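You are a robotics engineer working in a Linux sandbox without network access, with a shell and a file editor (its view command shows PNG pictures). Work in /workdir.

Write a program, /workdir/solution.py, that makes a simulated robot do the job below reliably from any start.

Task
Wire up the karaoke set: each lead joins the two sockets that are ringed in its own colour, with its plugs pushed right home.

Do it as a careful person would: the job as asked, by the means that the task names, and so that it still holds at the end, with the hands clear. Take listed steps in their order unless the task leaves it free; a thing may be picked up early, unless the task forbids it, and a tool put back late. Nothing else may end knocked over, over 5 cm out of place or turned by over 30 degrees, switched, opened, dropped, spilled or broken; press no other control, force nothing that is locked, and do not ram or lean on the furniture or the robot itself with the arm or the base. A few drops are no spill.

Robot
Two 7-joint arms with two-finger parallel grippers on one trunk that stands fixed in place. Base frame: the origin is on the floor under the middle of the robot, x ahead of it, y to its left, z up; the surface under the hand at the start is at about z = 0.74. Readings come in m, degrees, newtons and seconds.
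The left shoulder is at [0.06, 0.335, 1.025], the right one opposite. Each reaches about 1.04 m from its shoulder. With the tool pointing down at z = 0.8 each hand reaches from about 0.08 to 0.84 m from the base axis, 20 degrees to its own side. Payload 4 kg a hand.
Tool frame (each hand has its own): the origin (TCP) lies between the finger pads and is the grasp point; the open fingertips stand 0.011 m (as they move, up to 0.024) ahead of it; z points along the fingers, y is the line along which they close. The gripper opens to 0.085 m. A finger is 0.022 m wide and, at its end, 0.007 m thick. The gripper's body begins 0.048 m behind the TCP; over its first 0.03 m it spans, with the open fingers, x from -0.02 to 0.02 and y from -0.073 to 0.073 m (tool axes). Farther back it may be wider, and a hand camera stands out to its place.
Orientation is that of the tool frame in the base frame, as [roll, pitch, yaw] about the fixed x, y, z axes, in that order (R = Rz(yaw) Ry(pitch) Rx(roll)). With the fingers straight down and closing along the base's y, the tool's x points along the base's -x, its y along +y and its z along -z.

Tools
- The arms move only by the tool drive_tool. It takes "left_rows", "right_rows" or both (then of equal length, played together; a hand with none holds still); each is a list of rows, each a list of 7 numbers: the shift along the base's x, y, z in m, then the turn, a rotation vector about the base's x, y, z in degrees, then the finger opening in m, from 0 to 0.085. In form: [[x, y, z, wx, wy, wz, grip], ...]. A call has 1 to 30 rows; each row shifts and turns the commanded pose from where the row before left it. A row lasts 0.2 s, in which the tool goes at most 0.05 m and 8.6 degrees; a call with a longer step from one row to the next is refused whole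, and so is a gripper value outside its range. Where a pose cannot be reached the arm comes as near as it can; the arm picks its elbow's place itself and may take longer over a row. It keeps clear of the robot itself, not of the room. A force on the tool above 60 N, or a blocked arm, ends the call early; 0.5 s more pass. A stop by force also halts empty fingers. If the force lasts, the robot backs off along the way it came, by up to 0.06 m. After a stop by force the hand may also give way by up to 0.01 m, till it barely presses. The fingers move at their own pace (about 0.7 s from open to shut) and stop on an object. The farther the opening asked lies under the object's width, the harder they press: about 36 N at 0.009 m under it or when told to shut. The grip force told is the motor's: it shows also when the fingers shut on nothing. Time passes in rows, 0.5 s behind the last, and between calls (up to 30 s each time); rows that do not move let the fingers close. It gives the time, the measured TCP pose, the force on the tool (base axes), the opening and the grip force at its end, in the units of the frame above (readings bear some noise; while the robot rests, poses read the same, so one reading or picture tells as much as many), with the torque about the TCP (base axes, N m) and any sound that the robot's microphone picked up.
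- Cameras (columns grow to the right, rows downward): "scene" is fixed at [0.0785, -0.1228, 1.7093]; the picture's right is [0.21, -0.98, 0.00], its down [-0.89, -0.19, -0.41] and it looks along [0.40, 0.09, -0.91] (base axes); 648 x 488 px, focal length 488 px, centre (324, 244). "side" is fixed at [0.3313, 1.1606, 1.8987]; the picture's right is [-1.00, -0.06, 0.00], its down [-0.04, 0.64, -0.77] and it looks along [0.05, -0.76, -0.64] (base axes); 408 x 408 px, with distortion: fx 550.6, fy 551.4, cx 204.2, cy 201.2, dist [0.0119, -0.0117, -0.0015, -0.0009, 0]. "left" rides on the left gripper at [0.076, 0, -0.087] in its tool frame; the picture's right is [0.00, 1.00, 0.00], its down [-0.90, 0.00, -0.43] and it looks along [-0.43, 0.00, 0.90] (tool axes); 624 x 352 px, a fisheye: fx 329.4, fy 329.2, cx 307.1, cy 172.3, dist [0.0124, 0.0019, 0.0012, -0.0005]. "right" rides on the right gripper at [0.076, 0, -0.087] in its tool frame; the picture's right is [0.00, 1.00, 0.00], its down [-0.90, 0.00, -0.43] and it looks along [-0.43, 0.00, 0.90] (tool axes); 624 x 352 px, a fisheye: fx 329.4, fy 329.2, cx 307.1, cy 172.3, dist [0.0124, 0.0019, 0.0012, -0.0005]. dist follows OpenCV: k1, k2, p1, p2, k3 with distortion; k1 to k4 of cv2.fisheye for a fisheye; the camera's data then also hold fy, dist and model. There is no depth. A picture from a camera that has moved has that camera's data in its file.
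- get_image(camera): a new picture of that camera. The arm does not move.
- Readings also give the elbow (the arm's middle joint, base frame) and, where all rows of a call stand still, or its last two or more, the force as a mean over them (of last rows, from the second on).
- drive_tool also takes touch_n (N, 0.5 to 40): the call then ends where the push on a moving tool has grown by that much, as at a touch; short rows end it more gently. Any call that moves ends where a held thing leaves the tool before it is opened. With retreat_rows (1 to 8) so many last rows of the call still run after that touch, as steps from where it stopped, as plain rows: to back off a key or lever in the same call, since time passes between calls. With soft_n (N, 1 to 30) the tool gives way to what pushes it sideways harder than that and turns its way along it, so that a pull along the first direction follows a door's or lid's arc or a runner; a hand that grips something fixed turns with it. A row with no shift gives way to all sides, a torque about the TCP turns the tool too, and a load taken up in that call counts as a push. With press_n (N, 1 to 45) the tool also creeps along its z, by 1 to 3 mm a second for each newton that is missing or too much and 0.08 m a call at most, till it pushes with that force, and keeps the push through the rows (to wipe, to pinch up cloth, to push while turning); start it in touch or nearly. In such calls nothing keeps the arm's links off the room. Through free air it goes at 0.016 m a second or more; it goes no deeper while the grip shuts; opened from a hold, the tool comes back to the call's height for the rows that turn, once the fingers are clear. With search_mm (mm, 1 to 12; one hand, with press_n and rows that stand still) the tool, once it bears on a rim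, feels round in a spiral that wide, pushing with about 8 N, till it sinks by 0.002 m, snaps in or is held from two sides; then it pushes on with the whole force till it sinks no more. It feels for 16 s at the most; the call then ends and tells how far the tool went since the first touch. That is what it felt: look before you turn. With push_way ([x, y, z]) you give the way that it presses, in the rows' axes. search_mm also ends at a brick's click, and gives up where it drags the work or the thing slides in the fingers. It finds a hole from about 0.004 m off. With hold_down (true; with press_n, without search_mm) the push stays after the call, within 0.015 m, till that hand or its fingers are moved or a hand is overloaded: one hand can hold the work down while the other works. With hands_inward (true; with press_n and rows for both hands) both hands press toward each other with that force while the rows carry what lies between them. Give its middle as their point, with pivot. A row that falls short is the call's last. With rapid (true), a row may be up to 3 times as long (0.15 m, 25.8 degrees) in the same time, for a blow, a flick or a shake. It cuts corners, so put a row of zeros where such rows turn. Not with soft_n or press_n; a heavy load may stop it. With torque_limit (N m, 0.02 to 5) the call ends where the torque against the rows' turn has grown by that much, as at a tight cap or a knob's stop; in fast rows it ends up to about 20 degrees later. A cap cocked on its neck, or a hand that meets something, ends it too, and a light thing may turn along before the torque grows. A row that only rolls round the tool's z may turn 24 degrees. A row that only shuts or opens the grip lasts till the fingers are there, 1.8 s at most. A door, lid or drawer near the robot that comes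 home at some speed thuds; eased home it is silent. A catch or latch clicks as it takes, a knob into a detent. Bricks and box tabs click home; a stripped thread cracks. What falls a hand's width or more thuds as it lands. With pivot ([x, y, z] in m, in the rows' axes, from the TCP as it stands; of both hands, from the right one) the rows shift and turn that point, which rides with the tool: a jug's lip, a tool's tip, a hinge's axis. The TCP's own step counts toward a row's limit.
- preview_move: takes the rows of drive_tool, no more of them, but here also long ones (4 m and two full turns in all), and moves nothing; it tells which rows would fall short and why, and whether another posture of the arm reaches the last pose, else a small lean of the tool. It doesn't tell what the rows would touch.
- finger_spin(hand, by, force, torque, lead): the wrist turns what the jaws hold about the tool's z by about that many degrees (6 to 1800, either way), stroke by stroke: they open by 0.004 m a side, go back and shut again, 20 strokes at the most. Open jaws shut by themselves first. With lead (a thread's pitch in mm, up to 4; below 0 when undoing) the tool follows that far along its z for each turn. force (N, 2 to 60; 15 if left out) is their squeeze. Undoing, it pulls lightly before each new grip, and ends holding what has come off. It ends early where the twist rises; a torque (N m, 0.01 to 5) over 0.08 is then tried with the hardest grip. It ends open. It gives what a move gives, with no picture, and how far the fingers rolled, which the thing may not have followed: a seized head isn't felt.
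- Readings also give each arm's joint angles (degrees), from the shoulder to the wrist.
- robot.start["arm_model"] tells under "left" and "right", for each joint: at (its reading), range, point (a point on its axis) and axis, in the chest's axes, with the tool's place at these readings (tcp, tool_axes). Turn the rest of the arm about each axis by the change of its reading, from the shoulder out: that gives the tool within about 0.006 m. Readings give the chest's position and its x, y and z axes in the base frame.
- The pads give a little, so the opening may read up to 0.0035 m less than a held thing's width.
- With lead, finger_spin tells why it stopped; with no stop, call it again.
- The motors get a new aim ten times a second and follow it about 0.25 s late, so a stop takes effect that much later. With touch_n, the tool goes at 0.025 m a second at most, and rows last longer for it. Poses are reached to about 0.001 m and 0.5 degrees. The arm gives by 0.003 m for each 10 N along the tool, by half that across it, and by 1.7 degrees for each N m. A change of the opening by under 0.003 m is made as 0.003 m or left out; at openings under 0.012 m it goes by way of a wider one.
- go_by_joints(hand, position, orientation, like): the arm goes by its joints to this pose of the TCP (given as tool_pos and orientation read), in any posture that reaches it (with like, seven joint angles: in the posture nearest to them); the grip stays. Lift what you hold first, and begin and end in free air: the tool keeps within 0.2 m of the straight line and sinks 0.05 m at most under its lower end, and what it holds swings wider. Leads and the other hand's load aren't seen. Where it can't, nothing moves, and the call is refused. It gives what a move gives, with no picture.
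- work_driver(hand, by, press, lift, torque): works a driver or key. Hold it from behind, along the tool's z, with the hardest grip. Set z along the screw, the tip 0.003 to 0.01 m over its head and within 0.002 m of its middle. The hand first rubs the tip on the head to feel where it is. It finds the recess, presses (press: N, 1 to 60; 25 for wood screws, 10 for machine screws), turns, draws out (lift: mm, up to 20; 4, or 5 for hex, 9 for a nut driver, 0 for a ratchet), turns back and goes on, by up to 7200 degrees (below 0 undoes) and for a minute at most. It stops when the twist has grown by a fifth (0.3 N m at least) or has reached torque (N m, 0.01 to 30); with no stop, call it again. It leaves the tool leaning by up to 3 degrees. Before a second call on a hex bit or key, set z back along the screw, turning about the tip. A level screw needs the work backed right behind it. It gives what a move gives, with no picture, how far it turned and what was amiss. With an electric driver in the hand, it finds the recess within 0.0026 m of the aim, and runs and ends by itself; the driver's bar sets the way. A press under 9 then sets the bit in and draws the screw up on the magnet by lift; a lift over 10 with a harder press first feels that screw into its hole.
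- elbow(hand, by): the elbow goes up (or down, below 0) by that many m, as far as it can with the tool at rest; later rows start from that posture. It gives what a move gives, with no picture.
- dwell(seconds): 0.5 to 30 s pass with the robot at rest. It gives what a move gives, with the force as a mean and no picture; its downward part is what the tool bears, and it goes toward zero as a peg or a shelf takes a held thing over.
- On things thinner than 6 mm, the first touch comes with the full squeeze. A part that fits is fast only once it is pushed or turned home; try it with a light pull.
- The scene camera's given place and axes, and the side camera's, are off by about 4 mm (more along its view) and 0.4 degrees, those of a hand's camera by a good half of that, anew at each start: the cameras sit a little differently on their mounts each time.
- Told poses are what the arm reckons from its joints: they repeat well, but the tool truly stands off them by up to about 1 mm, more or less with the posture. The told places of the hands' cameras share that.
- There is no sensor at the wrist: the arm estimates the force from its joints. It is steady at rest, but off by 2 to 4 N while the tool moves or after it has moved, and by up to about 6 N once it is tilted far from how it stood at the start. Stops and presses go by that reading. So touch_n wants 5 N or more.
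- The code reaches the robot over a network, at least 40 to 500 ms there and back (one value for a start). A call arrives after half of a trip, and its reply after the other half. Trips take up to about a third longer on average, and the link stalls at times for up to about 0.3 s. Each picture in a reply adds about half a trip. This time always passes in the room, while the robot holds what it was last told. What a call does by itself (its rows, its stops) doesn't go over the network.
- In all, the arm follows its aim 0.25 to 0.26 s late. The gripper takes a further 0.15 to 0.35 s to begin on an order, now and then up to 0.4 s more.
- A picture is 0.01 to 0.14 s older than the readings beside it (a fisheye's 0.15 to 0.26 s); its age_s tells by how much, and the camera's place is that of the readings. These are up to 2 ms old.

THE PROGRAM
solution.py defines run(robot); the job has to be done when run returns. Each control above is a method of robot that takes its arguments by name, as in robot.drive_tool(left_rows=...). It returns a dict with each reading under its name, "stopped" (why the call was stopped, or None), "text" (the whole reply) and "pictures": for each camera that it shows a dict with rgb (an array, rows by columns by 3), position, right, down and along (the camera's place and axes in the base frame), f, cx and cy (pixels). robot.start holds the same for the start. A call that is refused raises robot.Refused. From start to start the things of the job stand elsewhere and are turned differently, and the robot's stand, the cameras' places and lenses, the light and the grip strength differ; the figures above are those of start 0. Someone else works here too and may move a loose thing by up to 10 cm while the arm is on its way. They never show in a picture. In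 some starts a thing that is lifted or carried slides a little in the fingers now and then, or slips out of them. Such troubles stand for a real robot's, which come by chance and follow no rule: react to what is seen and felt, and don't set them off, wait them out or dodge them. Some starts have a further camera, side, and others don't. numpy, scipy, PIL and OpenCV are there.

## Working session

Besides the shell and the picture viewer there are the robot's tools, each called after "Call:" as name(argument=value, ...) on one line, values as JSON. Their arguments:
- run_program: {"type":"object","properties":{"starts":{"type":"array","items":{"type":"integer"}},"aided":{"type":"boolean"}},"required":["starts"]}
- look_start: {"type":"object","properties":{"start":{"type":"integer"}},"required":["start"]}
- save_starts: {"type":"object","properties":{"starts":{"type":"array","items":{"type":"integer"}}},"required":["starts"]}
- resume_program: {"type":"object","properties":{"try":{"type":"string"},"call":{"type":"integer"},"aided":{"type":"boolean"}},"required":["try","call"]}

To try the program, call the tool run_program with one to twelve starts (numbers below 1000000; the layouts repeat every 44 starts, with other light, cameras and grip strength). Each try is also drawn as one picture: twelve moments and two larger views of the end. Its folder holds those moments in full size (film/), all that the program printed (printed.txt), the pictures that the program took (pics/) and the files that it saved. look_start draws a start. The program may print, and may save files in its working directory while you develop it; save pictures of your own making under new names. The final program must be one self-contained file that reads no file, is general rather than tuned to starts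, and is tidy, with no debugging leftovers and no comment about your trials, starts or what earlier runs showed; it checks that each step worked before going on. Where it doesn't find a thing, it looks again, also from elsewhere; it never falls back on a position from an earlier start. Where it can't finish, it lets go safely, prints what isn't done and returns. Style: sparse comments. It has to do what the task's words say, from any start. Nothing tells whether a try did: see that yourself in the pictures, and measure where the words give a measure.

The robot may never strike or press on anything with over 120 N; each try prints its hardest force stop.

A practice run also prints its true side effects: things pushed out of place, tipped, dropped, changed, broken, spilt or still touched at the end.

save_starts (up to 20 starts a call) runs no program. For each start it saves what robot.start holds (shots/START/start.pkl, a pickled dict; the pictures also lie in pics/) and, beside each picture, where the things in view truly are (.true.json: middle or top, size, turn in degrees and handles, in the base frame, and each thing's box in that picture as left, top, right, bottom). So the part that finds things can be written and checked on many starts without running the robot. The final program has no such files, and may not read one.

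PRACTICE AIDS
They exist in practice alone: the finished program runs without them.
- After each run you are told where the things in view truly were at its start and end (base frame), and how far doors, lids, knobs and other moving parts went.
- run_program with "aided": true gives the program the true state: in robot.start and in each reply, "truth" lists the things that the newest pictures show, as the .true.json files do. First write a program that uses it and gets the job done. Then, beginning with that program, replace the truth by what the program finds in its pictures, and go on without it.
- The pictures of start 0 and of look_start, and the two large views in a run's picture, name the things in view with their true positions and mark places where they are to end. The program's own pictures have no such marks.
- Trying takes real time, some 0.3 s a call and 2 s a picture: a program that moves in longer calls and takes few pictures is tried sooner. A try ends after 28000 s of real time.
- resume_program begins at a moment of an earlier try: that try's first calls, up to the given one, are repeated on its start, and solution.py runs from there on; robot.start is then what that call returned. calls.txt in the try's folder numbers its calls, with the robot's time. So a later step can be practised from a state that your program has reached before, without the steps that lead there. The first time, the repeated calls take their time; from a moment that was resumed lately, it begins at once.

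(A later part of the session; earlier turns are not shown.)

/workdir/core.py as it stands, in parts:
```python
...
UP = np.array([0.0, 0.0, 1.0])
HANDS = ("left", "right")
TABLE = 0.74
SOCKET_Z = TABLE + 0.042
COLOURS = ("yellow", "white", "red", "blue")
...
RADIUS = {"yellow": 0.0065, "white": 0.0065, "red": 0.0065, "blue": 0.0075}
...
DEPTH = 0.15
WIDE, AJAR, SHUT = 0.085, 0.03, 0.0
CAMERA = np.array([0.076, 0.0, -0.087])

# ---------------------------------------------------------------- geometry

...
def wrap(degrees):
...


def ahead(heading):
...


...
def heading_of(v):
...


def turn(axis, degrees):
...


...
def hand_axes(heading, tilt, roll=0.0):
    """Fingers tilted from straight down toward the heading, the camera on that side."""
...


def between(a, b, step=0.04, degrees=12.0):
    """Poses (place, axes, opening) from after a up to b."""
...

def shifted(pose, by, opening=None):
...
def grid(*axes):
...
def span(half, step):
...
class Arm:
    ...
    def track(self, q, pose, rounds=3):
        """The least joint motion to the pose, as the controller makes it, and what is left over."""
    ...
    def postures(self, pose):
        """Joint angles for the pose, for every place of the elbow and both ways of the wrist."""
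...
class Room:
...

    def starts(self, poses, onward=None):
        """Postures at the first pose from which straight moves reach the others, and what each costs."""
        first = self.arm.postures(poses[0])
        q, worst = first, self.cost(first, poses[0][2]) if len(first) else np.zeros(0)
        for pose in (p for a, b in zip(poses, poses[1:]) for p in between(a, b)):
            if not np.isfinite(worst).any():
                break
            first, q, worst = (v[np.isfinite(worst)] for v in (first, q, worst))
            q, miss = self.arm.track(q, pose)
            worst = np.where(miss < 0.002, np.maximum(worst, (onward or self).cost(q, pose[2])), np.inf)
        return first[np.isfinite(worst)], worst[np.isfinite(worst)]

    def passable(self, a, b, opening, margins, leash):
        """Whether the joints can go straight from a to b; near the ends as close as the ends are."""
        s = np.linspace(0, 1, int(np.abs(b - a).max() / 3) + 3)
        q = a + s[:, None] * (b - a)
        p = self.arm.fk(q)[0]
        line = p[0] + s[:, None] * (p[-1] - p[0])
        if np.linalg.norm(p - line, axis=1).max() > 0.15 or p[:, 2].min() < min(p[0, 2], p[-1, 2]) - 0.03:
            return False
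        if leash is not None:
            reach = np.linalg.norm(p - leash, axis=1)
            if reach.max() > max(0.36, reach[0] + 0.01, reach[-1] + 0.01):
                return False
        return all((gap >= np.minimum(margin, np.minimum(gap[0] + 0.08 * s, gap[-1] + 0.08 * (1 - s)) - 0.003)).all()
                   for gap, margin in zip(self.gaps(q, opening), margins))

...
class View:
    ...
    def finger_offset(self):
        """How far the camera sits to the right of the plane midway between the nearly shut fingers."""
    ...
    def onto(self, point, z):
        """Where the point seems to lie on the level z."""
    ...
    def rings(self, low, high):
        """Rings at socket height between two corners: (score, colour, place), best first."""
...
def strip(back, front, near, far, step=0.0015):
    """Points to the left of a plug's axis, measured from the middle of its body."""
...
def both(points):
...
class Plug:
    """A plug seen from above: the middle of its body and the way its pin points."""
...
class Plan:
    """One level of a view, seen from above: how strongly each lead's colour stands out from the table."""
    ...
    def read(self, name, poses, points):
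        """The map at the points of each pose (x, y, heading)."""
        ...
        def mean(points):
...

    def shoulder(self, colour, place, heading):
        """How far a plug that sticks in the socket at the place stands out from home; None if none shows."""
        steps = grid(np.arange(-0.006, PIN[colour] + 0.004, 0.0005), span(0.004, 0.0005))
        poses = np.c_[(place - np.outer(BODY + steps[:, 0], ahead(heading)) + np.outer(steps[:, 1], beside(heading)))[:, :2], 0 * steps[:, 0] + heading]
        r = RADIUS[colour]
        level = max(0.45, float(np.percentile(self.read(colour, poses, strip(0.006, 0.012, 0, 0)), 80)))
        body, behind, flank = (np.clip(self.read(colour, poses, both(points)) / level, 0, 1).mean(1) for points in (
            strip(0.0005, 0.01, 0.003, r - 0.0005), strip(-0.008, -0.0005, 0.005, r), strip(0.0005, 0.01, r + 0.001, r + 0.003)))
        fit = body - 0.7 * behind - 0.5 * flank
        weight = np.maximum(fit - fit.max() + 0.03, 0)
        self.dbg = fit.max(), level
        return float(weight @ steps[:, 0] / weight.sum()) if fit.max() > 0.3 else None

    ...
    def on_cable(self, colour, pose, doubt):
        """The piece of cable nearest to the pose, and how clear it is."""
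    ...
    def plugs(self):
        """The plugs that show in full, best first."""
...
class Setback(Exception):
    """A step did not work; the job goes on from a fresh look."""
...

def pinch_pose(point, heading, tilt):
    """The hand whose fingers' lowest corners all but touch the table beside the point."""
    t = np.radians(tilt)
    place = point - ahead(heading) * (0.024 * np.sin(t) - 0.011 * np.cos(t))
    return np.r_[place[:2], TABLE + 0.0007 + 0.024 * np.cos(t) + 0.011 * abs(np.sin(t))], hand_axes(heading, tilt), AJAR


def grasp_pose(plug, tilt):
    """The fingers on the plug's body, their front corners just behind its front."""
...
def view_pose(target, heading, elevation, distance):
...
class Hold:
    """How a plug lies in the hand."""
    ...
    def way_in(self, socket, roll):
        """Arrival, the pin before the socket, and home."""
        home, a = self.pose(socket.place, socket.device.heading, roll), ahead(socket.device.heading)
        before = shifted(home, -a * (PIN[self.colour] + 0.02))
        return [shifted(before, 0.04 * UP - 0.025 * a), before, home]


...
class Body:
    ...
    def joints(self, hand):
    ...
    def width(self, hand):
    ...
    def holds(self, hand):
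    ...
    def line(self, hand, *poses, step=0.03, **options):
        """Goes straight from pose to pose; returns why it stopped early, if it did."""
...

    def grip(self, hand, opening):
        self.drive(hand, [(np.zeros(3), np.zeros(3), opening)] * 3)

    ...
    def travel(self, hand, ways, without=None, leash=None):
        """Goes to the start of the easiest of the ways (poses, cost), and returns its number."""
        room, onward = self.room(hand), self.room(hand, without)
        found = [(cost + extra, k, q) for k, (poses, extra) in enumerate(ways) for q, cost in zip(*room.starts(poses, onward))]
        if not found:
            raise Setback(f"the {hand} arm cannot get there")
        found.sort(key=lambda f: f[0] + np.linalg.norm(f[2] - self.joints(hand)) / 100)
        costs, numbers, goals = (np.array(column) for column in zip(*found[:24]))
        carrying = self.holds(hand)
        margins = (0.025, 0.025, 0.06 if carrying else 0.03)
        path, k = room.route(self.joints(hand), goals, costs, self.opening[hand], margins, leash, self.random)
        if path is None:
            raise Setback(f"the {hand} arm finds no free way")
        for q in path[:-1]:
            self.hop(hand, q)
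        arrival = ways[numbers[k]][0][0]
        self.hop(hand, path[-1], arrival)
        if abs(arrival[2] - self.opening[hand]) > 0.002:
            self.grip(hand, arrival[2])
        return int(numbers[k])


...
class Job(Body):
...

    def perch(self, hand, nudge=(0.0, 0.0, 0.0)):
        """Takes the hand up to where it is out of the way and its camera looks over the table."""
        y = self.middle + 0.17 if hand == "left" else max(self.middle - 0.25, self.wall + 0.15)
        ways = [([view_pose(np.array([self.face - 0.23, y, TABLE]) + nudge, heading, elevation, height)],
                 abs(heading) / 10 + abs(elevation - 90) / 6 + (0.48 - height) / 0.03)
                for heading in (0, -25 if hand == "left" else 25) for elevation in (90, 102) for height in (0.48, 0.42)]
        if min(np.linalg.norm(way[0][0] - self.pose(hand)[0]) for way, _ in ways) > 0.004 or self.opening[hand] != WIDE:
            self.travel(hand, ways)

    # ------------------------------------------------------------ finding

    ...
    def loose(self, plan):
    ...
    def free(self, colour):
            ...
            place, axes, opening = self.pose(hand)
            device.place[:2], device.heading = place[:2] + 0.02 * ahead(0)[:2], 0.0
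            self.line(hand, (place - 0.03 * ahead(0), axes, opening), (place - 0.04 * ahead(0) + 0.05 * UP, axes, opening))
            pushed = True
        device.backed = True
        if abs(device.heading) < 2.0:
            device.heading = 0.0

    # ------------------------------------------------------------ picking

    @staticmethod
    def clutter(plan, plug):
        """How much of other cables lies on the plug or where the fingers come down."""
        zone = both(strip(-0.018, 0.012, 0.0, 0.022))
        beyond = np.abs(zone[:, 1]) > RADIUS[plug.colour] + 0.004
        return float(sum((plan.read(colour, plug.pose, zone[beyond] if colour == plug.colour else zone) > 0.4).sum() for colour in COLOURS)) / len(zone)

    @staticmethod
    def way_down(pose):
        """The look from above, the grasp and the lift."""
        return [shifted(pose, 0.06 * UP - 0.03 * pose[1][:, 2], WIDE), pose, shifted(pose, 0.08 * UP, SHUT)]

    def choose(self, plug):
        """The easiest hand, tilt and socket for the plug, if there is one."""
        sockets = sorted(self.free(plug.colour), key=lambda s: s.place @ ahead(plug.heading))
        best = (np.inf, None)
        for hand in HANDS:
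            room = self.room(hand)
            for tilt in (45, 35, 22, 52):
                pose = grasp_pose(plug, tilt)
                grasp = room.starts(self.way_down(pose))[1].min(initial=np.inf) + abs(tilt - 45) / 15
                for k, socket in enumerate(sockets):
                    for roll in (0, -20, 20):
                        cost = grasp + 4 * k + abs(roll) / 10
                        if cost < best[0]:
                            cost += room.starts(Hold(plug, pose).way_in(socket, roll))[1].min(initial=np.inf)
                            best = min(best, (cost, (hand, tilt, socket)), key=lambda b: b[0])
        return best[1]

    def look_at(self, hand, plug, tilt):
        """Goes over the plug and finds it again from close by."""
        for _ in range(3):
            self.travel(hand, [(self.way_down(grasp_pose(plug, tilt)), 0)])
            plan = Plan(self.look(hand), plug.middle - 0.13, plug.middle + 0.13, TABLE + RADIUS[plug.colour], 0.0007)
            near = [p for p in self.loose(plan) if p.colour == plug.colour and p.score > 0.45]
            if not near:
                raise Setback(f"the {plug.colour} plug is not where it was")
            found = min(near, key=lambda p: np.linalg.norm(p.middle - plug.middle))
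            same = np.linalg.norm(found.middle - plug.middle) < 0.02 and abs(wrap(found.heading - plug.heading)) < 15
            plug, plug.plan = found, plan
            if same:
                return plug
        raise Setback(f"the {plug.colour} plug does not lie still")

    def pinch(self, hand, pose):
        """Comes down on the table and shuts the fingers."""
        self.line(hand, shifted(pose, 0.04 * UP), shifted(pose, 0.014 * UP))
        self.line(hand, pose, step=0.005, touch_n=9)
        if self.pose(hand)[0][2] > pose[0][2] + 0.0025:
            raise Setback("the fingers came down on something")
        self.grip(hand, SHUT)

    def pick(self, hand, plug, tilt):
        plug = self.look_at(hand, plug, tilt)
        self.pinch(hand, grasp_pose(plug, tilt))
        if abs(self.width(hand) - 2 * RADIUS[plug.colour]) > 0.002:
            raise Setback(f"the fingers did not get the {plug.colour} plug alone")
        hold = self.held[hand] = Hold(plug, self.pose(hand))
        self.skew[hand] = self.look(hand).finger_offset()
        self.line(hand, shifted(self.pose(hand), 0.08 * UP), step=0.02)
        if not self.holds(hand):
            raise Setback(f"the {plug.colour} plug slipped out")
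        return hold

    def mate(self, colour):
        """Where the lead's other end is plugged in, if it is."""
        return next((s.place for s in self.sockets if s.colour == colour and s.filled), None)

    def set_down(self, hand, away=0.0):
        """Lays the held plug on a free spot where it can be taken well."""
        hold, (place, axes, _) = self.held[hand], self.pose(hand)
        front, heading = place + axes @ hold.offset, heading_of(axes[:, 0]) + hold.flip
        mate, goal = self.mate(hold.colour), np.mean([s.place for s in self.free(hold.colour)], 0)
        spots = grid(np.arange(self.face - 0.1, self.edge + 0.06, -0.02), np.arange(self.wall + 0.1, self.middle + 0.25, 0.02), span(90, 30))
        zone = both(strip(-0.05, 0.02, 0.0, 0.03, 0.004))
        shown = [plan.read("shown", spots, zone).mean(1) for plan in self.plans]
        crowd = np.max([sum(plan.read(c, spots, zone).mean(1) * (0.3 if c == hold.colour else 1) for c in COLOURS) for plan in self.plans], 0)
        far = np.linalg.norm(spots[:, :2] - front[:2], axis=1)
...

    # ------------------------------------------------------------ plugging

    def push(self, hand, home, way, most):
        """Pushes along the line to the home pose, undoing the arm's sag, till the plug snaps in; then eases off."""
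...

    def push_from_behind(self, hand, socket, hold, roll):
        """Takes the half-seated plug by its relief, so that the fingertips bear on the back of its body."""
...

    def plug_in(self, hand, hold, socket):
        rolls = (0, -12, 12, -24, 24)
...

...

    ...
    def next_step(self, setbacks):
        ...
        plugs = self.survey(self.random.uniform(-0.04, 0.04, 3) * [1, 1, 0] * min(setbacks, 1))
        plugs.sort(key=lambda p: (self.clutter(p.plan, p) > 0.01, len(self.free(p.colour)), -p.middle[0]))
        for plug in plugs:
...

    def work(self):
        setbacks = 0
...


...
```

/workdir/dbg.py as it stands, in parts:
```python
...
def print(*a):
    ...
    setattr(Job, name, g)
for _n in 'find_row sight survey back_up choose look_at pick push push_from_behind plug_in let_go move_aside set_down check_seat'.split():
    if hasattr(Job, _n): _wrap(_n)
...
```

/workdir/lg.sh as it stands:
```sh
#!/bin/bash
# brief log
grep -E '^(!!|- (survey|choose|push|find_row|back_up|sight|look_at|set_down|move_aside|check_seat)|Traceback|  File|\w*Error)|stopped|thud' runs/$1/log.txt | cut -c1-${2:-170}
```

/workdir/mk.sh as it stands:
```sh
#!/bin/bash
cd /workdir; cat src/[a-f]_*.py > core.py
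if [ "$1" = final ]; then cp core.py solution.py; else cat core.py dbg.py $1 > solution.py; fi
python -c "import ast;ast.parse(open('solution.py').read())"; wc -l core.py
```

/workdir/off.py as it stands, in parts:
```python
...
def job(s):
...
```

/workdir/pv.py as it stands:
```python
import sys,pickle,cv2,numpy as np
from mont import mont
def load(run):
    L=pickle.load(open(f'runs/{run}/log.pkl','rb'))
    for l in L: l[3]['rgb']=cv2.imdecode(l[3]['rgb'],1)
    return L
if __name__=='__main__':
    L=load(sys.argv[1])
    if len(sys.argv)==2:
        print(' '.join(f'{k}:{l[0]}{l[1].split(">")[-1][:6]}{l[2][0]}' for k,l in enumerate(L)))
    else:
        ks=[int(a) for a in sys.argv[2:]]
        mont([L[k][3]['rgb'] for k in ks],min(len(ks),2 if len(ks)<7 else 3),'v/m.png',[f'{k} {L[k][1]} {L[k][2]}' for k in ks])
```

View /workdir/v/m.png

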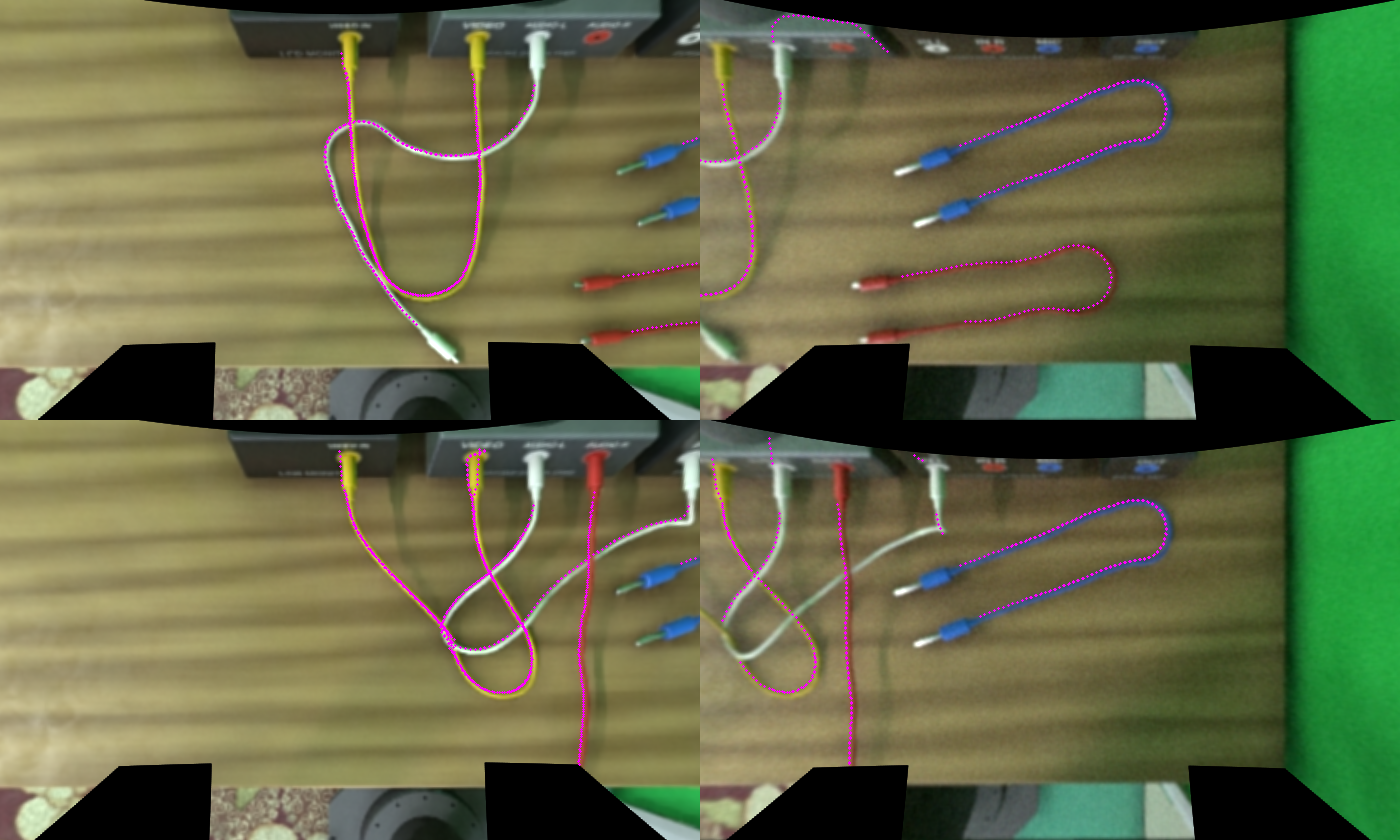

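```bash
cd /workdir; cat > ed.py <<'EOF'
def sub(f,a,b):
    f='src/'+f+'.py'; s=open(f).read(); assert s.count(a)==1,(f,a,s.count(a)); open(f,'w').write(s.replace(a,b))
def cut(f,a,b,new):
    f='src/'+f+'.py'; s=open(f).read(); assert s.count(a)==1,(f,a,s.count(a)); i=s.index(a); k=s.index(b,i+1) if b else len(s); open(f,'w').write(s[:i]+new+s[k:])
EOF
python - <<'EOF'
from ed import *
sub('c_see',"        self.dbg = fit.max(), level\n","")
cut('b_arm','    def starts(self','    def passable','''    def follow(self, q, poses):
        """For each posture at the first pose, the worst cost on straight moves through the others."""
        q, worst = q.copy(), np.zeros(len(q))
        for pose in (p for a, b in zip(poses, poses[1:]) for p in between(a, b)):
            live = np.isfinite(worst)
            if not live.any():
                break
            q[live], miss = self.arm.track(q[live], pose)
            worst[live] = np.where(miss < 0.002, np.maximum(worst[live], self.cost(q[live], pose[2])), np.inf)
        return worst

    def starts(self, poses, onward=None):
        """Postures at the first pose from which straight moves reach the others, and what each costs."""
        q = self.arm.postures(poses[0])
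        cost = self.cost(q, poses[0][2]) if len(q) else np.zeros(0)
        live = np.isfinite(cost)
        cost[live] = np.maximum(cost[live], (onward or self).follow(q[live], poses))
        return q[np.isfinite(cost)], cost[np.isfinite(cost)]

    def effort(self, poses):
        return self.starts(poses)[1].min(initial=np.inf)

''')
sub('d_set','''def pinch_pose(point, heading, tilt):''','''def pinch_pose(point, heading, tilt, opening=AJAR):''')
sub('d_set','''hand_axes(heading, tilt), AJAR''','''hand_axes(heading, tilt), opening''')
sub('d_set',"[shifted(before, 0.04 * UP - 0.025 * a), before, home]","[shifted(before, 0.035 * UP), before, home]")
sub('e_bot','''        room, onward = self.room(hand), self.room(hand, without)
''','''        room, onward = self.room(hand), self.room(hand, without)
        carrying = self.holds(hand)
        if carrying:
            straight = [room.follow(self.joints(hand)[None], [self.pose(hand)] + poses)[0] + extra for poses, extra in ways]
            if min(straight, default=np.inf) < 15:
                self.carry(hand, ways[np.argmin(straight)][0][0])
                return int(np.argmin(straight))
''')
sub('e_bot','''        carrying = self.holds(hand)
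        margins''','''        margins''')
sub('e_bot','''    def grip(self''','''    def carry(self, hand, *poses, step=0.02):
        stopped = self.line(hand, *poses, step=step)
        if stopped or not self.holds(hand):
            raise Setback(f"the {hand} hand lost its load or was stopped: {stopped}")

    def grip(self''')
cut('f_job','    def perch','    # ------','''    def perch(self, hand, nudge=(0.0, 0.0, 0.0)):
        """Takes the hand up to where it is out of the way and its camera looks over the table."""
        y = self.middle + 0.17 if hand == "left" else max(self.middle - 0.25, self.wall + 0.15)
        ways = [([view_pose(np.array([self.face - 0.255, y, TABLE]) + nudge, heading, elevation, height)],
                 abs(heading) / 10 + abs(elevation - 90) / 6 + (0.5 - height) / 0.03)
                for heading in (0, -25 if hand == "left" else 25) for elevation in (90, 102) for height in (0.5, 0.44)]
        if min(np.linalg.norm(way[0][0] - self.pose(hand)[0]) for way, _ in ways) > 0.004 or self.opening[hand] != WIDE:
            self.travel(hand, ways)

''')
cut('f_job','    # ------------------------------------------------------------ picking','    # ------------------------------------------------------------ plugging','''    # ------------------------------------------------------------ picking

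    def way_down(self, pose):
        """The look from above, the way to the grasp, and the lift."""
        look = shifted(pose, 0.06 * UP - 0.03 * pose[1][:, 2], WIDE)
        look = shifted(look, min(0.0, self.face - 0.11 - look[0][0]) * ahead(0))
        return [look, shifted(pose, 0.04 * UP), pose, shifted(pose, 0.07 * UP, SHUT)]

    def choose(self, plug):
        """The easiest hand, tilt, socket and roll for the plug, if there are any."""
        sockets = sorted(self.free(plug.colour), key=lambda s: s.place @ ahead(plug.heading))
        least, best = np.inf, None
        for hand in HANDS:
            room = self.room(hand)
            for tilt in (45, 35, 52, 25):
                down = self.way_down(grasp_pose(plug, tilt))
                grasp, hold = room.effort(down), Hold(plug, down[2])
                for k, socket in enumerate(sockets):
                    for roll in ROLLS:
                        extra = abs(tilt - 45) / 15 + 6 * k + abs(roll) / 10
                        if grasp + extra < least:
                            way = hold.way_in(socket, roll)
                            apart = max(grasp, room.effort(way)) + extra
                            cost = min(apart + 5, room.effort(down + way) + extra) if apart < least else np.inf
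                            if cost < least:
                                least, best = cost, (hand, tilt, socket, roll)
        return best

    def look_at(self, plug, hand, tilt, socket, roll):
        """Goes over the plug and finds it again from close by."""
        for _ in range(3):
            down = self.way_down(grasp_pose(plug, tilt))
            self.travel(hand, [(down + Hold(plug, down[2]).way_in(socket, roll), 0), (down, 8)])
            plan = Plan(self.look(hand), plug.middle - 0.13, plug.middle + 0.13, TABLE + RADIUS[plug.colour], 0.0007)
            near = [p for p in self.loose(plan) if p.colour == plug.colour and p.score > 0.45]
            if not near:
                raise Setback(f"the {plug.colour} plug is not where it was")
            found = min(near, key=lambda p: np.linalg.norm(p.middle - plug.middle))
            if np.linalg.norm(found.middle - plug.middle) < 0.02 and abs(wrap(found.heading - plug.heading)) < 15:
                return found
            plug = found
        raise Setback(f"the {plug.colour} plug does not lie still")

    def pinch(self, hand, pose):
        """Comes down on the table and shuts the fingers."""
        self.grip(hand, pose[2])
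        if self.line(hand, shifted(pose, 0.04 * UP), shifted(pose, 0.014 * UP)):
            raise Setback("the hand was stopped on its way down")
        self.line(hand, pose, step=0.005, touch_n=9)
        if self.pose(hand)[0][2] > pose[0][2] + 0.0025:
            raise Setback("the fingers came down on something")
        self.grip(hand, SHUT)

    def pick(self, plug, hand, tilt):
        self.pinch(hand, grasp_pose(plug, tilt))
        if abs(self.width(hand) - 2 * RADIUS[plug.colour]) > 0.002:
            raise Setback(f"the fingers did not get the {plug.colour} plug alone")
        self.held[hand] = Hold(plug, self.pose(hand))
        self.skew[hand] = self.look(hand).finger_offset()
        self.carry(hand, shifted(self.pose(hand), 0.07 * UP))

    def mate(self, colour):
        """Where the lead's other end is plugged in, if it is."""
        return next((s.place for s in self.sockets if s.colour == colour and s.filled), None)

    def set_down(self, hand, away=0.0, leash=0.28):
        """Lays what the hand holds on a free spot where the plug can be taken well."""
        hold, (place, axes, _) = self.held[hand], self.pose(hand)
        front, heading = place + axes @ hold.offset, heading_of(axes[:, 0]) + hold.flip
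        mate, goal = self.mate(hold.colour), np.mean([s.place for s in self.free(hold.colour)], 0)
        spots = grid(np.arange(self.face - 0.11, self.edge + 0.08, -0.02), np.arange(self.wall + 0.12, self.middle + 0.25, 0.02), span(90, 15))
        zone = both(strip(-0.05, 0.02, 0.0, 0.03, 0.004))
        shown = [plan.read("shown", spots, zone).mean(1) for plan in self.plans]
        crowd = np.max([sum(plan.read(c, spots, zone).mean(1) * (0.5 if c == hold.colour else 1) for c in COLOURS) for plan in self.plans], 0)
        far = np.linalg.norm(spots[:, :2] - front[:2], axis=1)
        cost = 60 * crowd + 3 * (1 - np.max(shown, 0)) + 10 * far + 50 * np.maximum(away - far, 0) + 2 * np.linalg.norm(spots[:, :2] - goal[:2], axis=1)
        cost += np.abs(wrap(spots[:, 2] - heading)) / 120 + np.abs(spots[:, 2] + (30 if hand == "left" else -30)) / 60
        if mate is not None:
            cost += 100 * np.maximum(np.linalg.norm(spots[:, :2] - mate[:2], axis=1) - leash, 0)
        room, ways = self.room(hand), []
        for k in np.argsort(cost)[:80]:
            plug = Plug(hold.colour, np.r_[spots[k, :2], TABLE + RADIUS[hold.colour]], spots[k, 2], 1.0)
            pose = hold.pose(plug.front, plug.heading)
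            poses = [shifted(pose, 0.06 * UP), pose, shifted(pose, 0.07 * UP, AJAR)]
            if len(ways) < 3 and room.effort(poses) < 10 and self.choose(plug):
                ways.append((poses, cost[k]))
        _, down, up = ways[self.travel(hand, ways, leash=mate)][0]
        self.carry(hand, shifted(down, 0.014 * UP))
        self.line(hand, shifted(down, 0.001 * UP), step=0.005, touch_n=9)
        self.grip(hand, AJAR)
        self.line(hand, up)

    # ------------------------------------------------------------ moving a lead by its cable

    def cable_pinch(self, colour, pieces):
        """The easiest pinch (hand, piece's number, skew, tilt) of the pieces (plan, pose, cost) of a cable."""
        options = [(extra + 30 * plan.clutter(colour, pose, 0.004) + abs(wrap(2 * skew)) / 60 + abs(tilt - 25) / 30 + self.random.uniform(0, 1), k, skew, tilt)
                   for k, (plan, pose, extra) in enumerate(pieces)
                   for skew in (0, -25, 25, -45, 45, 180, 155, -155, 135, -135) for tilt in (10, 25, 40)]
        rooms = {hand: self.room(hand) for hand in HANDS}
        least, best = np.inf, None
        for extra, k, skew, tilt in sorted(options):
            pose = pieces[k][1]
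            for hand in HANDS if extra < least else ():
                cost = extra + rooms[hand].effort(self.way_down(pinch_pose(pose, pose[2] + skew, tilt, NARROW))) / 2
                if cost < least:
                    least, best = cost, (hand, k, skew, tilt)
        if best is None:
            raise Setback(f"the {colour} lead cannot be reached")
        return best

    def take_cable(self, colour, pose, hand, skew, tilt, to_plug):
        self.travel(hand, [(self.way_down(pinch_pose(pose, pose[2] + skew, tilt, NARROW)), 0)])
        pose, fit = Plan(self.look(hand), pose - 0.1, pose + 0.1, TABLE + 0.003, 0.0007).on_cable(colour, pose, 0.012)
        if fit < 0.15:
            raise Setback(f"the {colour} cable is not where it was")
        self.pinch(hand, pinch_pose(pose, pose[2] + skew, tilt, NARROW))
        if not self.holds(hand):
            raise Setback(f"the fingers missed the {colour} cable")
        heading = pose[2] + wrap(2 * skew) / 2
        self.held[hand] = Hold(Plug(colour, np.r_[pose[:2], TABLE + RADIUS[colour]] + to_plug * ahead(heading), heading, 1.0), self.pose(hand))
        self.carry(hand, shifted(self.pose(hand), 0.07 * UP))

    def move_aside(self, plug):
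        """Brings a plug that cannot be taken where it lies to a better place."""
        trace = plug.plan.trace(plug.colour, plug.pose - 0.032 * ahead(plug.heading), 0.1)
        pieces = [(plug.plan, pose, 0.4 * k) for k, pose in enumerate(trace[::2]) if pose[0] > self.edge + 0.012]
        hand, k, skew, tilt = self.cable_pinch(plug.colour, pieces)
        to_plug = np.linalg.norm(pieces[k][1][:2] - plug.middle[:2])
        self.take_cable(plug.colour, pieces[k][1], hand, skew, tilt, to_plug)
        self.set_down(hand, away=to_plug)

    def haul_in(self, socket):
        """Follows the cable from the socket as far as it shows, and draws its hidden end toward the row."""
        start = socket.place - 0.05 * ahead(socket.device.heading)
        traces = [(plan, plan.trace(socket.colour, np.r_[plan.view.onto(start, plan.z)[:2], socket.device.heading], 0.42)) for plan in self.plans]
        plan, trace = max(traces, key=lambda t: len(t[1]))
        trace = trace[np.cumprod(trace[:, 0] > self.edge + 0.02) > 0]
        numbers = range(len(trace) - 1, max(len(trace) - 22, 20), -2)
        pieces = [(plan, trace[n] + [0, 0, 180], 0.25 * (len(trace) - n)) for n in numbers]
        hand, k, skew, tilt = self.cable_pinch(socket.colour, pieces)
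        leash = 0.03 + 0.005 * numbers[k]
        self.take_cable(socket.colour, pieces[k][1], hand, skew, tilt, 0.02)
        place, axes, _ = self.pose(hand)
        highs = [socket.place - back * ahead(0) + UP * min(np.sqrt(max(leash ** 2 - back ** 2, 0.003)), 0.24) for back in (0.1, 0.13, 0.16)]
        self.travel(hand, [([(high, turn(UP, spin) @ axes, SHUT)], 2 * n + abs(spin) / 30) for n, high in enumerate(highs) for spin in (0, -45, 45)])
        self.set_down(hand, away=0.08, leash=leash - 0.03)

''')
sub('c_see','''    def shoulder(self''','''    def clutter(self, colour, pose, radius):
        """How much of other cables lies on a piece of a lead or where the fingers come down beside it."""
        zone = both(strip(-0.018, 0.012, 0.0, radius + 0.015))
        beyond = np.abs(zone[:, 1]) > radius + 0.004
        return float(sum((self.read(c, pose, zone[beyond] if c == colour else zone) > 0.4).sum() for c in COLOURS)) / len(zone)

    def shoulder(self''')
sub('a_geom','WIDE, AJAR, SHUT = 0.085, 0.03, 0.0','WIDE, AJAR, NARROW, SHUT = 0.085, 0.03, 0.022, 0.0\nROLLS = (0, -12, 12, -24, 24, -36, 36)')
cut('f_job','    def plug_in','    # ------','''    def check_seat(self, hand, socket):
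        """Lets go, backs away and measures how far the plug stands out from home."""
        way = ahead(socket.device.heading)
        self.grip(hand, AJAR)
        self.line(hand, shifted(self.pose(hand), 0.03 * UP - 0.005 * way), shifted(self.pose(hand), 0.06 * UP - 0.03 * way), step=0.015)
        self.grip(hand, WIDE)
        plan = Plan(self.look(hand), socket.place - [0.16, 0.1, 0], socket.place + [0.02, 0.1, 0], SOCKET_Z, 0.0007)
        return plan.shoulder(socket.colour, socket.place, socket.device.heading)

    def plug_in(self, hand, socket):
        hold = self.held[hand]
        roll = ROLLS[self.travel(hand, [(hold.way_in(socket, r), abs(r) / 10) for r in ROLLS], leash=self.mate(socket.colour))]
        self.carry(hand, hold.way_in(socket, roll)[1], step=0.015)
        found = [place for _, colour, place in self.look(hand).rings(socket.place - 0.02, socket.place + 0.02) if colour == socket.colour]
        if not found:
            raise Setback(f"{socket} is not where it was")
        socket.device.place += found[0] - socket.place
        way = ahead(socket.device.heading)
        _, before, home = hold.way_in(socket, roll)
        self.carry(hand, shifted(before, 0.012 * way), step=0.006)
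        socket.filled = self.push(hand, home, way, 36) or self.push_from_behind(hand, socket, hold, roll)
        self.check_seat(hand, socket)
        if not socket.filled:
            raise Setback(f"the plug did not go home in {socket}")

''')
cut('f_job','        plugs.sort(key=lambda p: (self.clutter','    def work','''        for colour in sorted(COLOURS, key=lambda c: (len(self.free(c)), -max((p.middle[0] for p in plugs if p.colour == c), default=0))):
            own = sorted((p for p in plugs if p.colour == colour), key=lambda p: -p.middle[0])
            if own and own[-1].middle[0] < self.edge + 0.07:
                own.reverse()
            for plug in own:
                choice = plug.plan.clutter(colour, plug.pose, RADIUS[colour]) < 0.02 and self.choose(plug)
                if choice:
                    hand, tilt, socket, _ = choice
                    self.pick(self.look_at(plug, *choice), hand, tilt)
                    return self.plug_in(hand, socket)
            if own:
                return self.move_aside(own[0])
            if len(self.free(colour)) == 1:
                return self.haul_in(next(s for s in self.sockets if s.colour == colour and s.filled))
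        raise Setback("no loose plug is in sight")

''')
s=open('dbg.py').read().replace("move_aside set_down","move_aside haul_in cable_pinch take_cable set_down"); open('dbg.py','w').write(s)
s=open('lg.sh').read().replace("move_aside|","move_aside|haul_in|cable_pinch|"); open('lg.sh','w').write(s)
EOF
./mk.sh; cat > t6.py <<'EOF'
from off import *
import time
for s in range(30):
    try: j,P=job(s)
    except Exception as e: continue
    for h in HANDS:
        y=j.middle+.17 if h=='left' else j.middle-.25
        q,c=j.room(h).starts([view_pose(np.array([j.face-.255,y,TABLE]),0,90,.5)])
        if len(q): j.read[h+'_joint angles']=q[c.argmin()]
        else: print('noperch',h)
    o=[];t=time.time()
    for p in sorted(P,key=lambda p:(p.colour,-p.middle[0])):
        c=j.choose(p)
        o.append(f'{p.colour[0]}:'+(f'{c[0][0]}{c[1]}{c[2].device.name[:2]}{c[3]}' if c else f'NONE({j.face-p.middle[0]:.3f},{p.heading:.0f})'))
    print(s,j.face,' '.join(o),f'{time.time()-t:.0f}s')
EOF
python t6.py
```

```text
1162 core.py
0 0.61 b:NONE(0.039,97) b:NONE(0.094,97) r:r45sp0 r:r35pl0 w:l45pl0 w:l45pl0 y:l45sc0 y:l45sc0 1s
1 0.56 b:NONE(0.099,111) b:r35mi-12 r:r45sp0 r:r45sp0 w:l45pl0 w:l35pl0 y:l35sc0 y:l35sc0 3s
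2 0.56 b:NONE(0.051,77) b:r35mi12 r:r25pl0 r:NONE(0.267,73) w:r35sp-24 w:r35sp-24 y:l35sc0 y:l35sc0 3s
3 0.61 b:NONE(0.027,85) b:r35mi0 r:r25pl12 r:r25pl12 w:l45pl0 w:l25pl0 y:l45sc0 y:l45sc0 2s
5 0.71 b:r35mi0 b:r35mi0 r:r25pl0 r:r25pl0 w:l45pl0 w:l45pl0 y:l45sc0 y:l45sc0 2s
6 0.61 b:NONE(0.037,85) b:r35mi0 r:r35pl0 r:l45sp36 w:l45pl0 w:l35pl0 y:NONE(0.053,-92) y:l45sc0 1s
7 0.66 b:NONE(0.041,96) b:r35mi0 r:r52sp0 r:r52sp0 w:l45pl0 w:l45pl0 y:NONE(0.064,-92) y:l45sc0 2s
9 0.66 b:NONE(0.081,78) b:r35mi0 r:r52sp0 r:r52sp0 w:l45pl0 w:l25pl0 y:l45sc0 y:l45sc0 2s
11 0.66 b:NONE(0.030,94) b:r35mi0 r:r45sp0 r:r52sp0 w:l45pl0 w:l52pl0 y:l45sc0 y:l45sc0 2s
13 0.61 b:r35mi0 b:r35mi0 r:r45sp0 r:r45sp36 w:l45pl0 w:l25pl0 y:l45sc0 y:l45sc0 2s
14 0.61 b:r45mi0 b:r45mi0 r:r35pl0 r:r35pl12 w:l45pl0 w:l45pl0 y:NONE(0.036,-65) y:l45sc0 1s
15 0.66 b:r35mi0 b:r35mi0 r:r25pl0 r:r25pl0 w:l45pl0 w:l52pl0 y:l25sc0 y:l35sc0 2s
16 0.71 b:NONE(0.095,110) b:r35mi0 r:r52sp0 r:r52sp0 w:l45pl0 w:l45pl0 y:l25sc0 y:l35sc0 2s
19 0.66 b:NONE(0.068,104) b:r35mi0 r:r45sp0 r:r45sp0 w:l45pl0 w:l45pl0 y:l45sc0 y:l45sc0 1s
20 0.66 b:r45mi0 b:r45mi0 r:r25pl0 r:r45sp0 w:l52pl0 w:l52pl0 y:l45sc0 y:l45sc0 2s
22 0.61 b:NONE(0.056,113) b:NONE(0.106,113) r:r45sp0 r:r45sp0 w:l52pl0 w:l25pl0 y:l45sc0 y:l45sc0 1s
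25 0.66 b:NONE(0.061,119) b:NONE(0.109,119) r:r45sp0 r:r45sp0 w:l45pl0 w:l52pl0 y:NONE(0.052,-86) y:l45sc0 1s
27 0.66 b:NONE(0.060,97) b:r35mi0 r:r52sp0 r:r45sp0 w:l35pl0 w:l25pl0 y:l45sc0 y:l45sc0 1s
28 0.71 b:r35mi0 b:r35mi-12 r:r45sp0 r:r45sp0 w:l45pl0 w:l45pl0 y:NONE(0.054,-92) y:l45sc0 1s
29 0.66 b:r35mi0 b:r35mi0 r:r35pl0 r:r35pl0 w:l52pl0 w:l52pl0 y:l35sc0 y:l45sc0 2s
```

```bash
cd /workdir; ./mk.sh; ls runs | tail -3; grep -n "def " src/f_job.py
```

```text
1162 core.py
015_start0
016_start0
016_start1
6:    def __init__(self, robot):
13:    def sockets(self):
16:    def perch(self, hand, nudge=(0.0, 0.0, 0.0)):
27:    def find_row(self):
44:    def take_bearings(self, view):
54:    def sort_rings(self, rings):
73:    def sight(self, view, device, doubt):
85:    def survey(self, nudge):
103:    def loose(self, plan):
108:    def free(self, colour):
113:    def back_up(self, device):
140:    def way_down(self, pose):
146:    def choose(self, plug):
166:    def look_at(self, plug, hand, tilt, socket, roll):
181:    def pinch(self, hand, pose):
191:    def pick(self, plug, hand, tilt):
199:    def mate(self, colour):
203:    def set_down(self, hand, away=0.0, leash=0.28):
232:    def cable_pinch(self, colour, pieces):
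249:    def take_cable(self, colour, pose, hand, skew, tilt, to_plug):
261:    def move_aside(self, plug):
270:    def haul_in(self, socket):
288:    def push(self, hand, home, way, most):
308:    def push_from_behind(self, hand, socket, hold, roll):
319:    def check_seat(self, hand, socket):
328:    def plug_in(self, hand, socket):
346:    def let_go(self):
360:    def next_step(self, setbacks):
385:    def work(self):
402:def run(robot):
```

Call:
run_program(starts=[0,1], aided=true)

```text
start 0: the program ran to its end; ended at 2970 s after 1302 calls; force stops 0; side effects: none; picture: runs/017_start0/film.png
truly, at the start (base frame, m): yellow lead middle [0.471, 0.194, 0.743]; yellow plug middle [0.439, 0.057, 0.746], turned -2.0 degrees; yellow plug middle [0.494, 0.055, 0.746], turned -2.0 degrees; white lead middle [0.395, 0.034, 0.743]; white plug middle [0.367, -0.1, 0.746], turned -7.0 degrees; white plug middle [0.422, -0.107, 0.746], turned -7.0 degrees; red lead middle [0.442, -0.349, 0.743]; red plug middle [0.363, -0.234, 0.746], turned 23.0 degrees; red plug middle [0.413, -0.212, 0.746], turned 23.0 degrees; blue lead middle [0.56, -0.408, 0.743]; blue plug middle [0.515, -0.264, 0.747], turned 7.0 degrees; blue plug middle [0.57, -0.258, 0.747], turned 7.0 degrees; powered speaker middle [0.685, -0.245, 0.865], turned -90.0 degrees; small screen middle [0.685, 0.14, 0.853], turned -90.0 degrees; desk microphone middle [0.685, -0.388, 0.876], turned -90.0 degrees; disc player middle [0.685, -0.05, 0.777], turned -90.0 degrees
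truly, at the end (base frame, m): yellow lead middle [0.472, 0.063, 0.768]; yellow plug middle [0.596, 0.004, 0.781], turned -91.0 degrees; yellow plug middle [0.597, 0.11, 0.782], turned 90.0 degrees; white lead middle [0.475, -0.119, 0.76]; white plug middle [0.596, -0.051, 0.781], turned 91.0 degrees; white plug middle [0.595, -0.196, 0.781], turned 91.0 degrees; red lead middle [0.464, -0.174, 0.757]; red plug middle [0.597, -0.106, 0.782], turned -90.0 degrees; red plug middle [0.596, -0.248, 0.781], turned -90.0 degrees; blue lead middle [0.469, -0.34, 0.768]; blue plug middle [0.607, -0.3, 0.782], turned 90.0 degrees; blue plug middle [0.607, -0.388, 0.782], turned 90.0 degrees; powered speaker middle [0.686, -0.248, 0.865], turned -90.0 degrees; desk microphone middle [0.686, -0.388, 0.876], turned -90.0 degrees
the left arm stopped on its way: None | the fingers came down on something cpu 176

start 1: the program ran to its end; ended at 123 s after 28 calls; force stops 0; side effects: none; picture: runs/017_start1/film.png
truly, at the start (base frame, m): yellow lead middle [0.405, 0.154, 0.747]; yellow plug middle [0.455, 0.024, 0.746], turned 33.0 degrees; yellow plug middle [0.501, 0.054, 0.746], turned 33.0 degrees; white lead middle [0.387, 0.244, 0.743]; white plug middle [0.336, 0.113, 0.746], turned -10.0 degrees; white plug middle [0.39, 0.104, 0.746], turned -10.0 degrees; red lead middle [0.328, -0.213, 0.743]; red plug middle [0.281, -0.081, 0.746], turned 8.0 degrees; red plug middle [0.336, -0.073, 0.746], turned 8.0 degrees; blue lead middle [0.484, -0.273, 0.743]; blue plug middle [0.406, -0.144, 0.747], turned 21.0 degrees; blue plug middle [0.457, -0.124, 0.747], turned 21.0 degrees; small screen middle [0.617, 0.202, 0.853], turned -87.0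 degrees; powered speaker middle [0.635, -0.195, 0.865], turned -90.0 degrees; disc player middle [0.635, 0.0, 0.777], turned -90.0 degrees; desk microphone middle [0.635, -0.338, 0.876], turned -90.0 degrees
truly, at the end (base frame, m): yellow lead middle [0.405, 0.154, 0.747]; yellow plug middle [0.455, 0.024, 0.746], turned 33.0 degrees; yellow plug middle [0.501, 0.054, 0.746], turned 33.0 degrees; white lead middle [0.387, 0.244, 0.743]; white plug middle [0.336, 0.113, 0.746], turned -10.0 degrees; white plug middle [0.39, 0.104, 0.746], turned -10.0 degrees; red lead middle [0.328, -0.213, 0.743]; red plug middle [0.281, -0.081, 0.746], turned 8.0 degrees; red plug middle [0.336, -0.073, 0.746], turned 8.0 degrees; blue lead middle [0.484, -0.273, 0.743]; blue plug middle [0.406, -0.144, 0.747], turned 21.0 degrees; blue plug middle [0.457, -0.124, 0.747], turned 21.0 degrees; powered speaker middle [0.635, -0.195, 0.865], turned -90.0 degrees; desk microphone middle [0.635, -0.338, 0.876], turned -90.0 degrees
the microphone is not where it was | the microphone is not where it was | the microphone is not where it was | the microphone is not where it was | Not done: the yellow socket of the screen is still empty. | Not done: the yellow socket of the player is still empty. | Not done: the white socket of the player is still empty. | Not done: the red socket of the player is still empty. | Not done: the white socket of the speaker is still empty. | Not done: the red socket of the speaker is still empty. | Not done: the blue socket of the speaker is still empty. | Not done: the blue socket of the microphone is still empty. cpu 4
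```

```bash
cd /workdir; ./lg.sh 017_start0 150 | grep -v survey | cut -c1-150 | head -60; ./lg.sh 017_start0 | wc -l; ./lg.sh 017_start1 200 | head -8; python pv.py 017_start1
```

```text
- find_row None [] cpu 3.1 ('[<screen [0.6102, 0.1402] h-0.3> <player [0.6094, -0.0488] h-0.1> <speaker [0.6091, -0.2451] h-0.1> <microphone [0.6089, 
- cable_pinch [right 0 -135 40] [] cpu 0.9  
- choose [right 35 <blue@microphone [0.6089, -0.3884]> 0] [] cpu 0.1  
- choose [right 35 <blue@microphone [0.6089, -0.3884]> 0] [] cpu 0.2  
- choose [right 35 <blue@microphone [0.6089, -0.3884]> 0] [] cpu 0.2  
18 move_aside>set_down r dr t 61.3 [0.4667, -0.2201, 0.7782] [-180.0, -39.9, -120.1] F [0.0, -0.1, 1.8] g 0.0024 36.3  stopped in row 3 (right hand): 
- set_down None [] cpu 0.6  
- move_aside None [] cpu 1.6  
- choose [left 52 <yellow@screen [0.61, 0.1102]> 0] [] cpu 0.2  
- look_at <yellow [0.4932, 0.0397] h-93 s0.92> [<yellow@screen [0.61, 0.1102]>] cpu 0.2  
- push True [] cpu 0.0  
- check_seat -0.0008 [<yellow@screen [0.6092, 0.1093]>] cpu 0.0  
- cable_pinch [left 4 0 25] [] cpu 0.1  
- choose [left 45 <yellow@player [0.6095, 0.0062]> 0] [] cpu 0.1  
- choose [left 45 <yellow@player [0.6095, 0.0062]> 0] [] cpu 0.1  
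- choose [left 45 <yellow@player [0.6095, 0.0062]> 0] [] cpu 0.1  
!! the left arm stopped on its way: None
- choose [left 45 <yellow@player [0.6095, 0.0062]> 0] [] cpu 0.2  
- look_at <yellow [0.5013, 0.0697] h43 s0.84> [<yellow@player [0.6095, 0.0062]>] cpu 0.2  
- push True [] cpu 0.0  
- check_seat -0.0008 [<yellow@player [0.6093, 0.0043]>] cpu 0.0  
- cable_pinch [right 0 180 25] [] cpu 0.1  
- choose [right 35 <blue@microphone [0.6089, -0.3884]> 0] [] cpu 0.1  
- choose [right 35 <blue@microphone [0.6089, -0.3884]> 0] [] cpu 0.1  
- choose [right 35 <blue@microphone [0.6089, -0.3884]> 0] [] cpu 0.1  
- set_down None [] cpu 0.5  
- move_aside None [] cpu 0.7  
- cable_pinch [left 7 180 25] [] cpu 0.1  
- choose None [] cpu 0.0  
- choose None [] cpu 0.0  
- choose None [] cpu 0.0  
- choose None [] cpu 0.0  
- choose None [] cpu 0.0  
- choose [left 52 <blue@speaker [0.6091, -0.2991]> 0] [] cpu 0.2  
- choose None [] cpu 0.0  
- choose None [] cpu 0.0  
- choose None [] cpu 0.0  
- choose None [] cpu 0.0  
- choose None [] cpu 0.1  
- choose None [] cpu 0.0  
- choose None [] cpu 0.0  
- choose None [] cpu 0.0  
- choose [right 45 <blue@microphone [0.6089, -0.3884]> 0] [] cpu 0.1  
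- choose None [] cpu 0.1  
- choose None [] cpu 0.0  
- choose [left 45 <blue@microphone [0.6089, -0.3884]> -24] [] cpu 0.1  
- set_down None [] cpu 1.3  
- move_aside None [] cpu 1.4  
- cable_pinch [right 0 0 25] [] cpu 0.1  
- choose [right 35 <blue@microphone [0.6089, -0.3884]> 0] [] cpu 0.1  
- choose [right 35 <blue@microphone [0.6089, -0.3884]> 0] [] cpu 0.1  
- choose [right 35 <blue@microphone [0.6089, -0.3884]> 0] [] cpu 0.1  
- set_down None [] cpu 0.6  
- move_aside None [] cpu 0.8  
- cable_pinch [right 0 0 25] [] cpu 0.2  
- choose [right 35 <blue@microphone [0.6089, -0.3884]> 0] [] cpu 0.1  
- choose [right 35 <blue@microphone [0.6089, -0.3884]> 0] [] cpu 0.1  
- choose [right 35 <blue@microphone [0.6089, -0.3884]> 0] [] cpu 0.1  
- set_down None [] cpu 0.6  
- move_aside None [] cpu 0.9  
605
- find_row None [] cpu 2.9 ('[<screen [0.5447, 0.2008] h3.5> <player [0.5628, 0.0019] h0.3> <speaker [0.561, -0.1958] h0.1> <microphone [0.5613, -0.3379] h1.0>]', 'wall', np.float64(-0.488), 'edge', 0
- sight 1 [<screen [0.5455, 0.1994] h3.7>] cpu 0.0  
12 back_up l dr t 55.5 [0.5468, 0.2032, 0.7738] [-179.9, -39.5, 0.1] F [-2.5, -0.5, -0.9] g 0.0851 0.0  stopped in row 6 (left hand): the force on the tool changed by as much as was asked; the command
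- sight 1 [<screen [0.5636, 0.2031] h0.3>] cpu 0.0  
- back_up None [<screen [0.5636, 0.2031] h0.0>] cpu 0.3  
- sight 0 [<microphone [0.5613, -0.3379] h1.0>] cpu 0.0  
!! the microphone is not where it was
- sight 0 [<microphone [0.5613, -0.3379] h1.0>] cpu 0.0  
0:2find_rl 1:4find_rr 2:8back_ul 3:15back_ul 4:18back_ur 5:21back_ur 6:24back_ur 7:27back_ur
```

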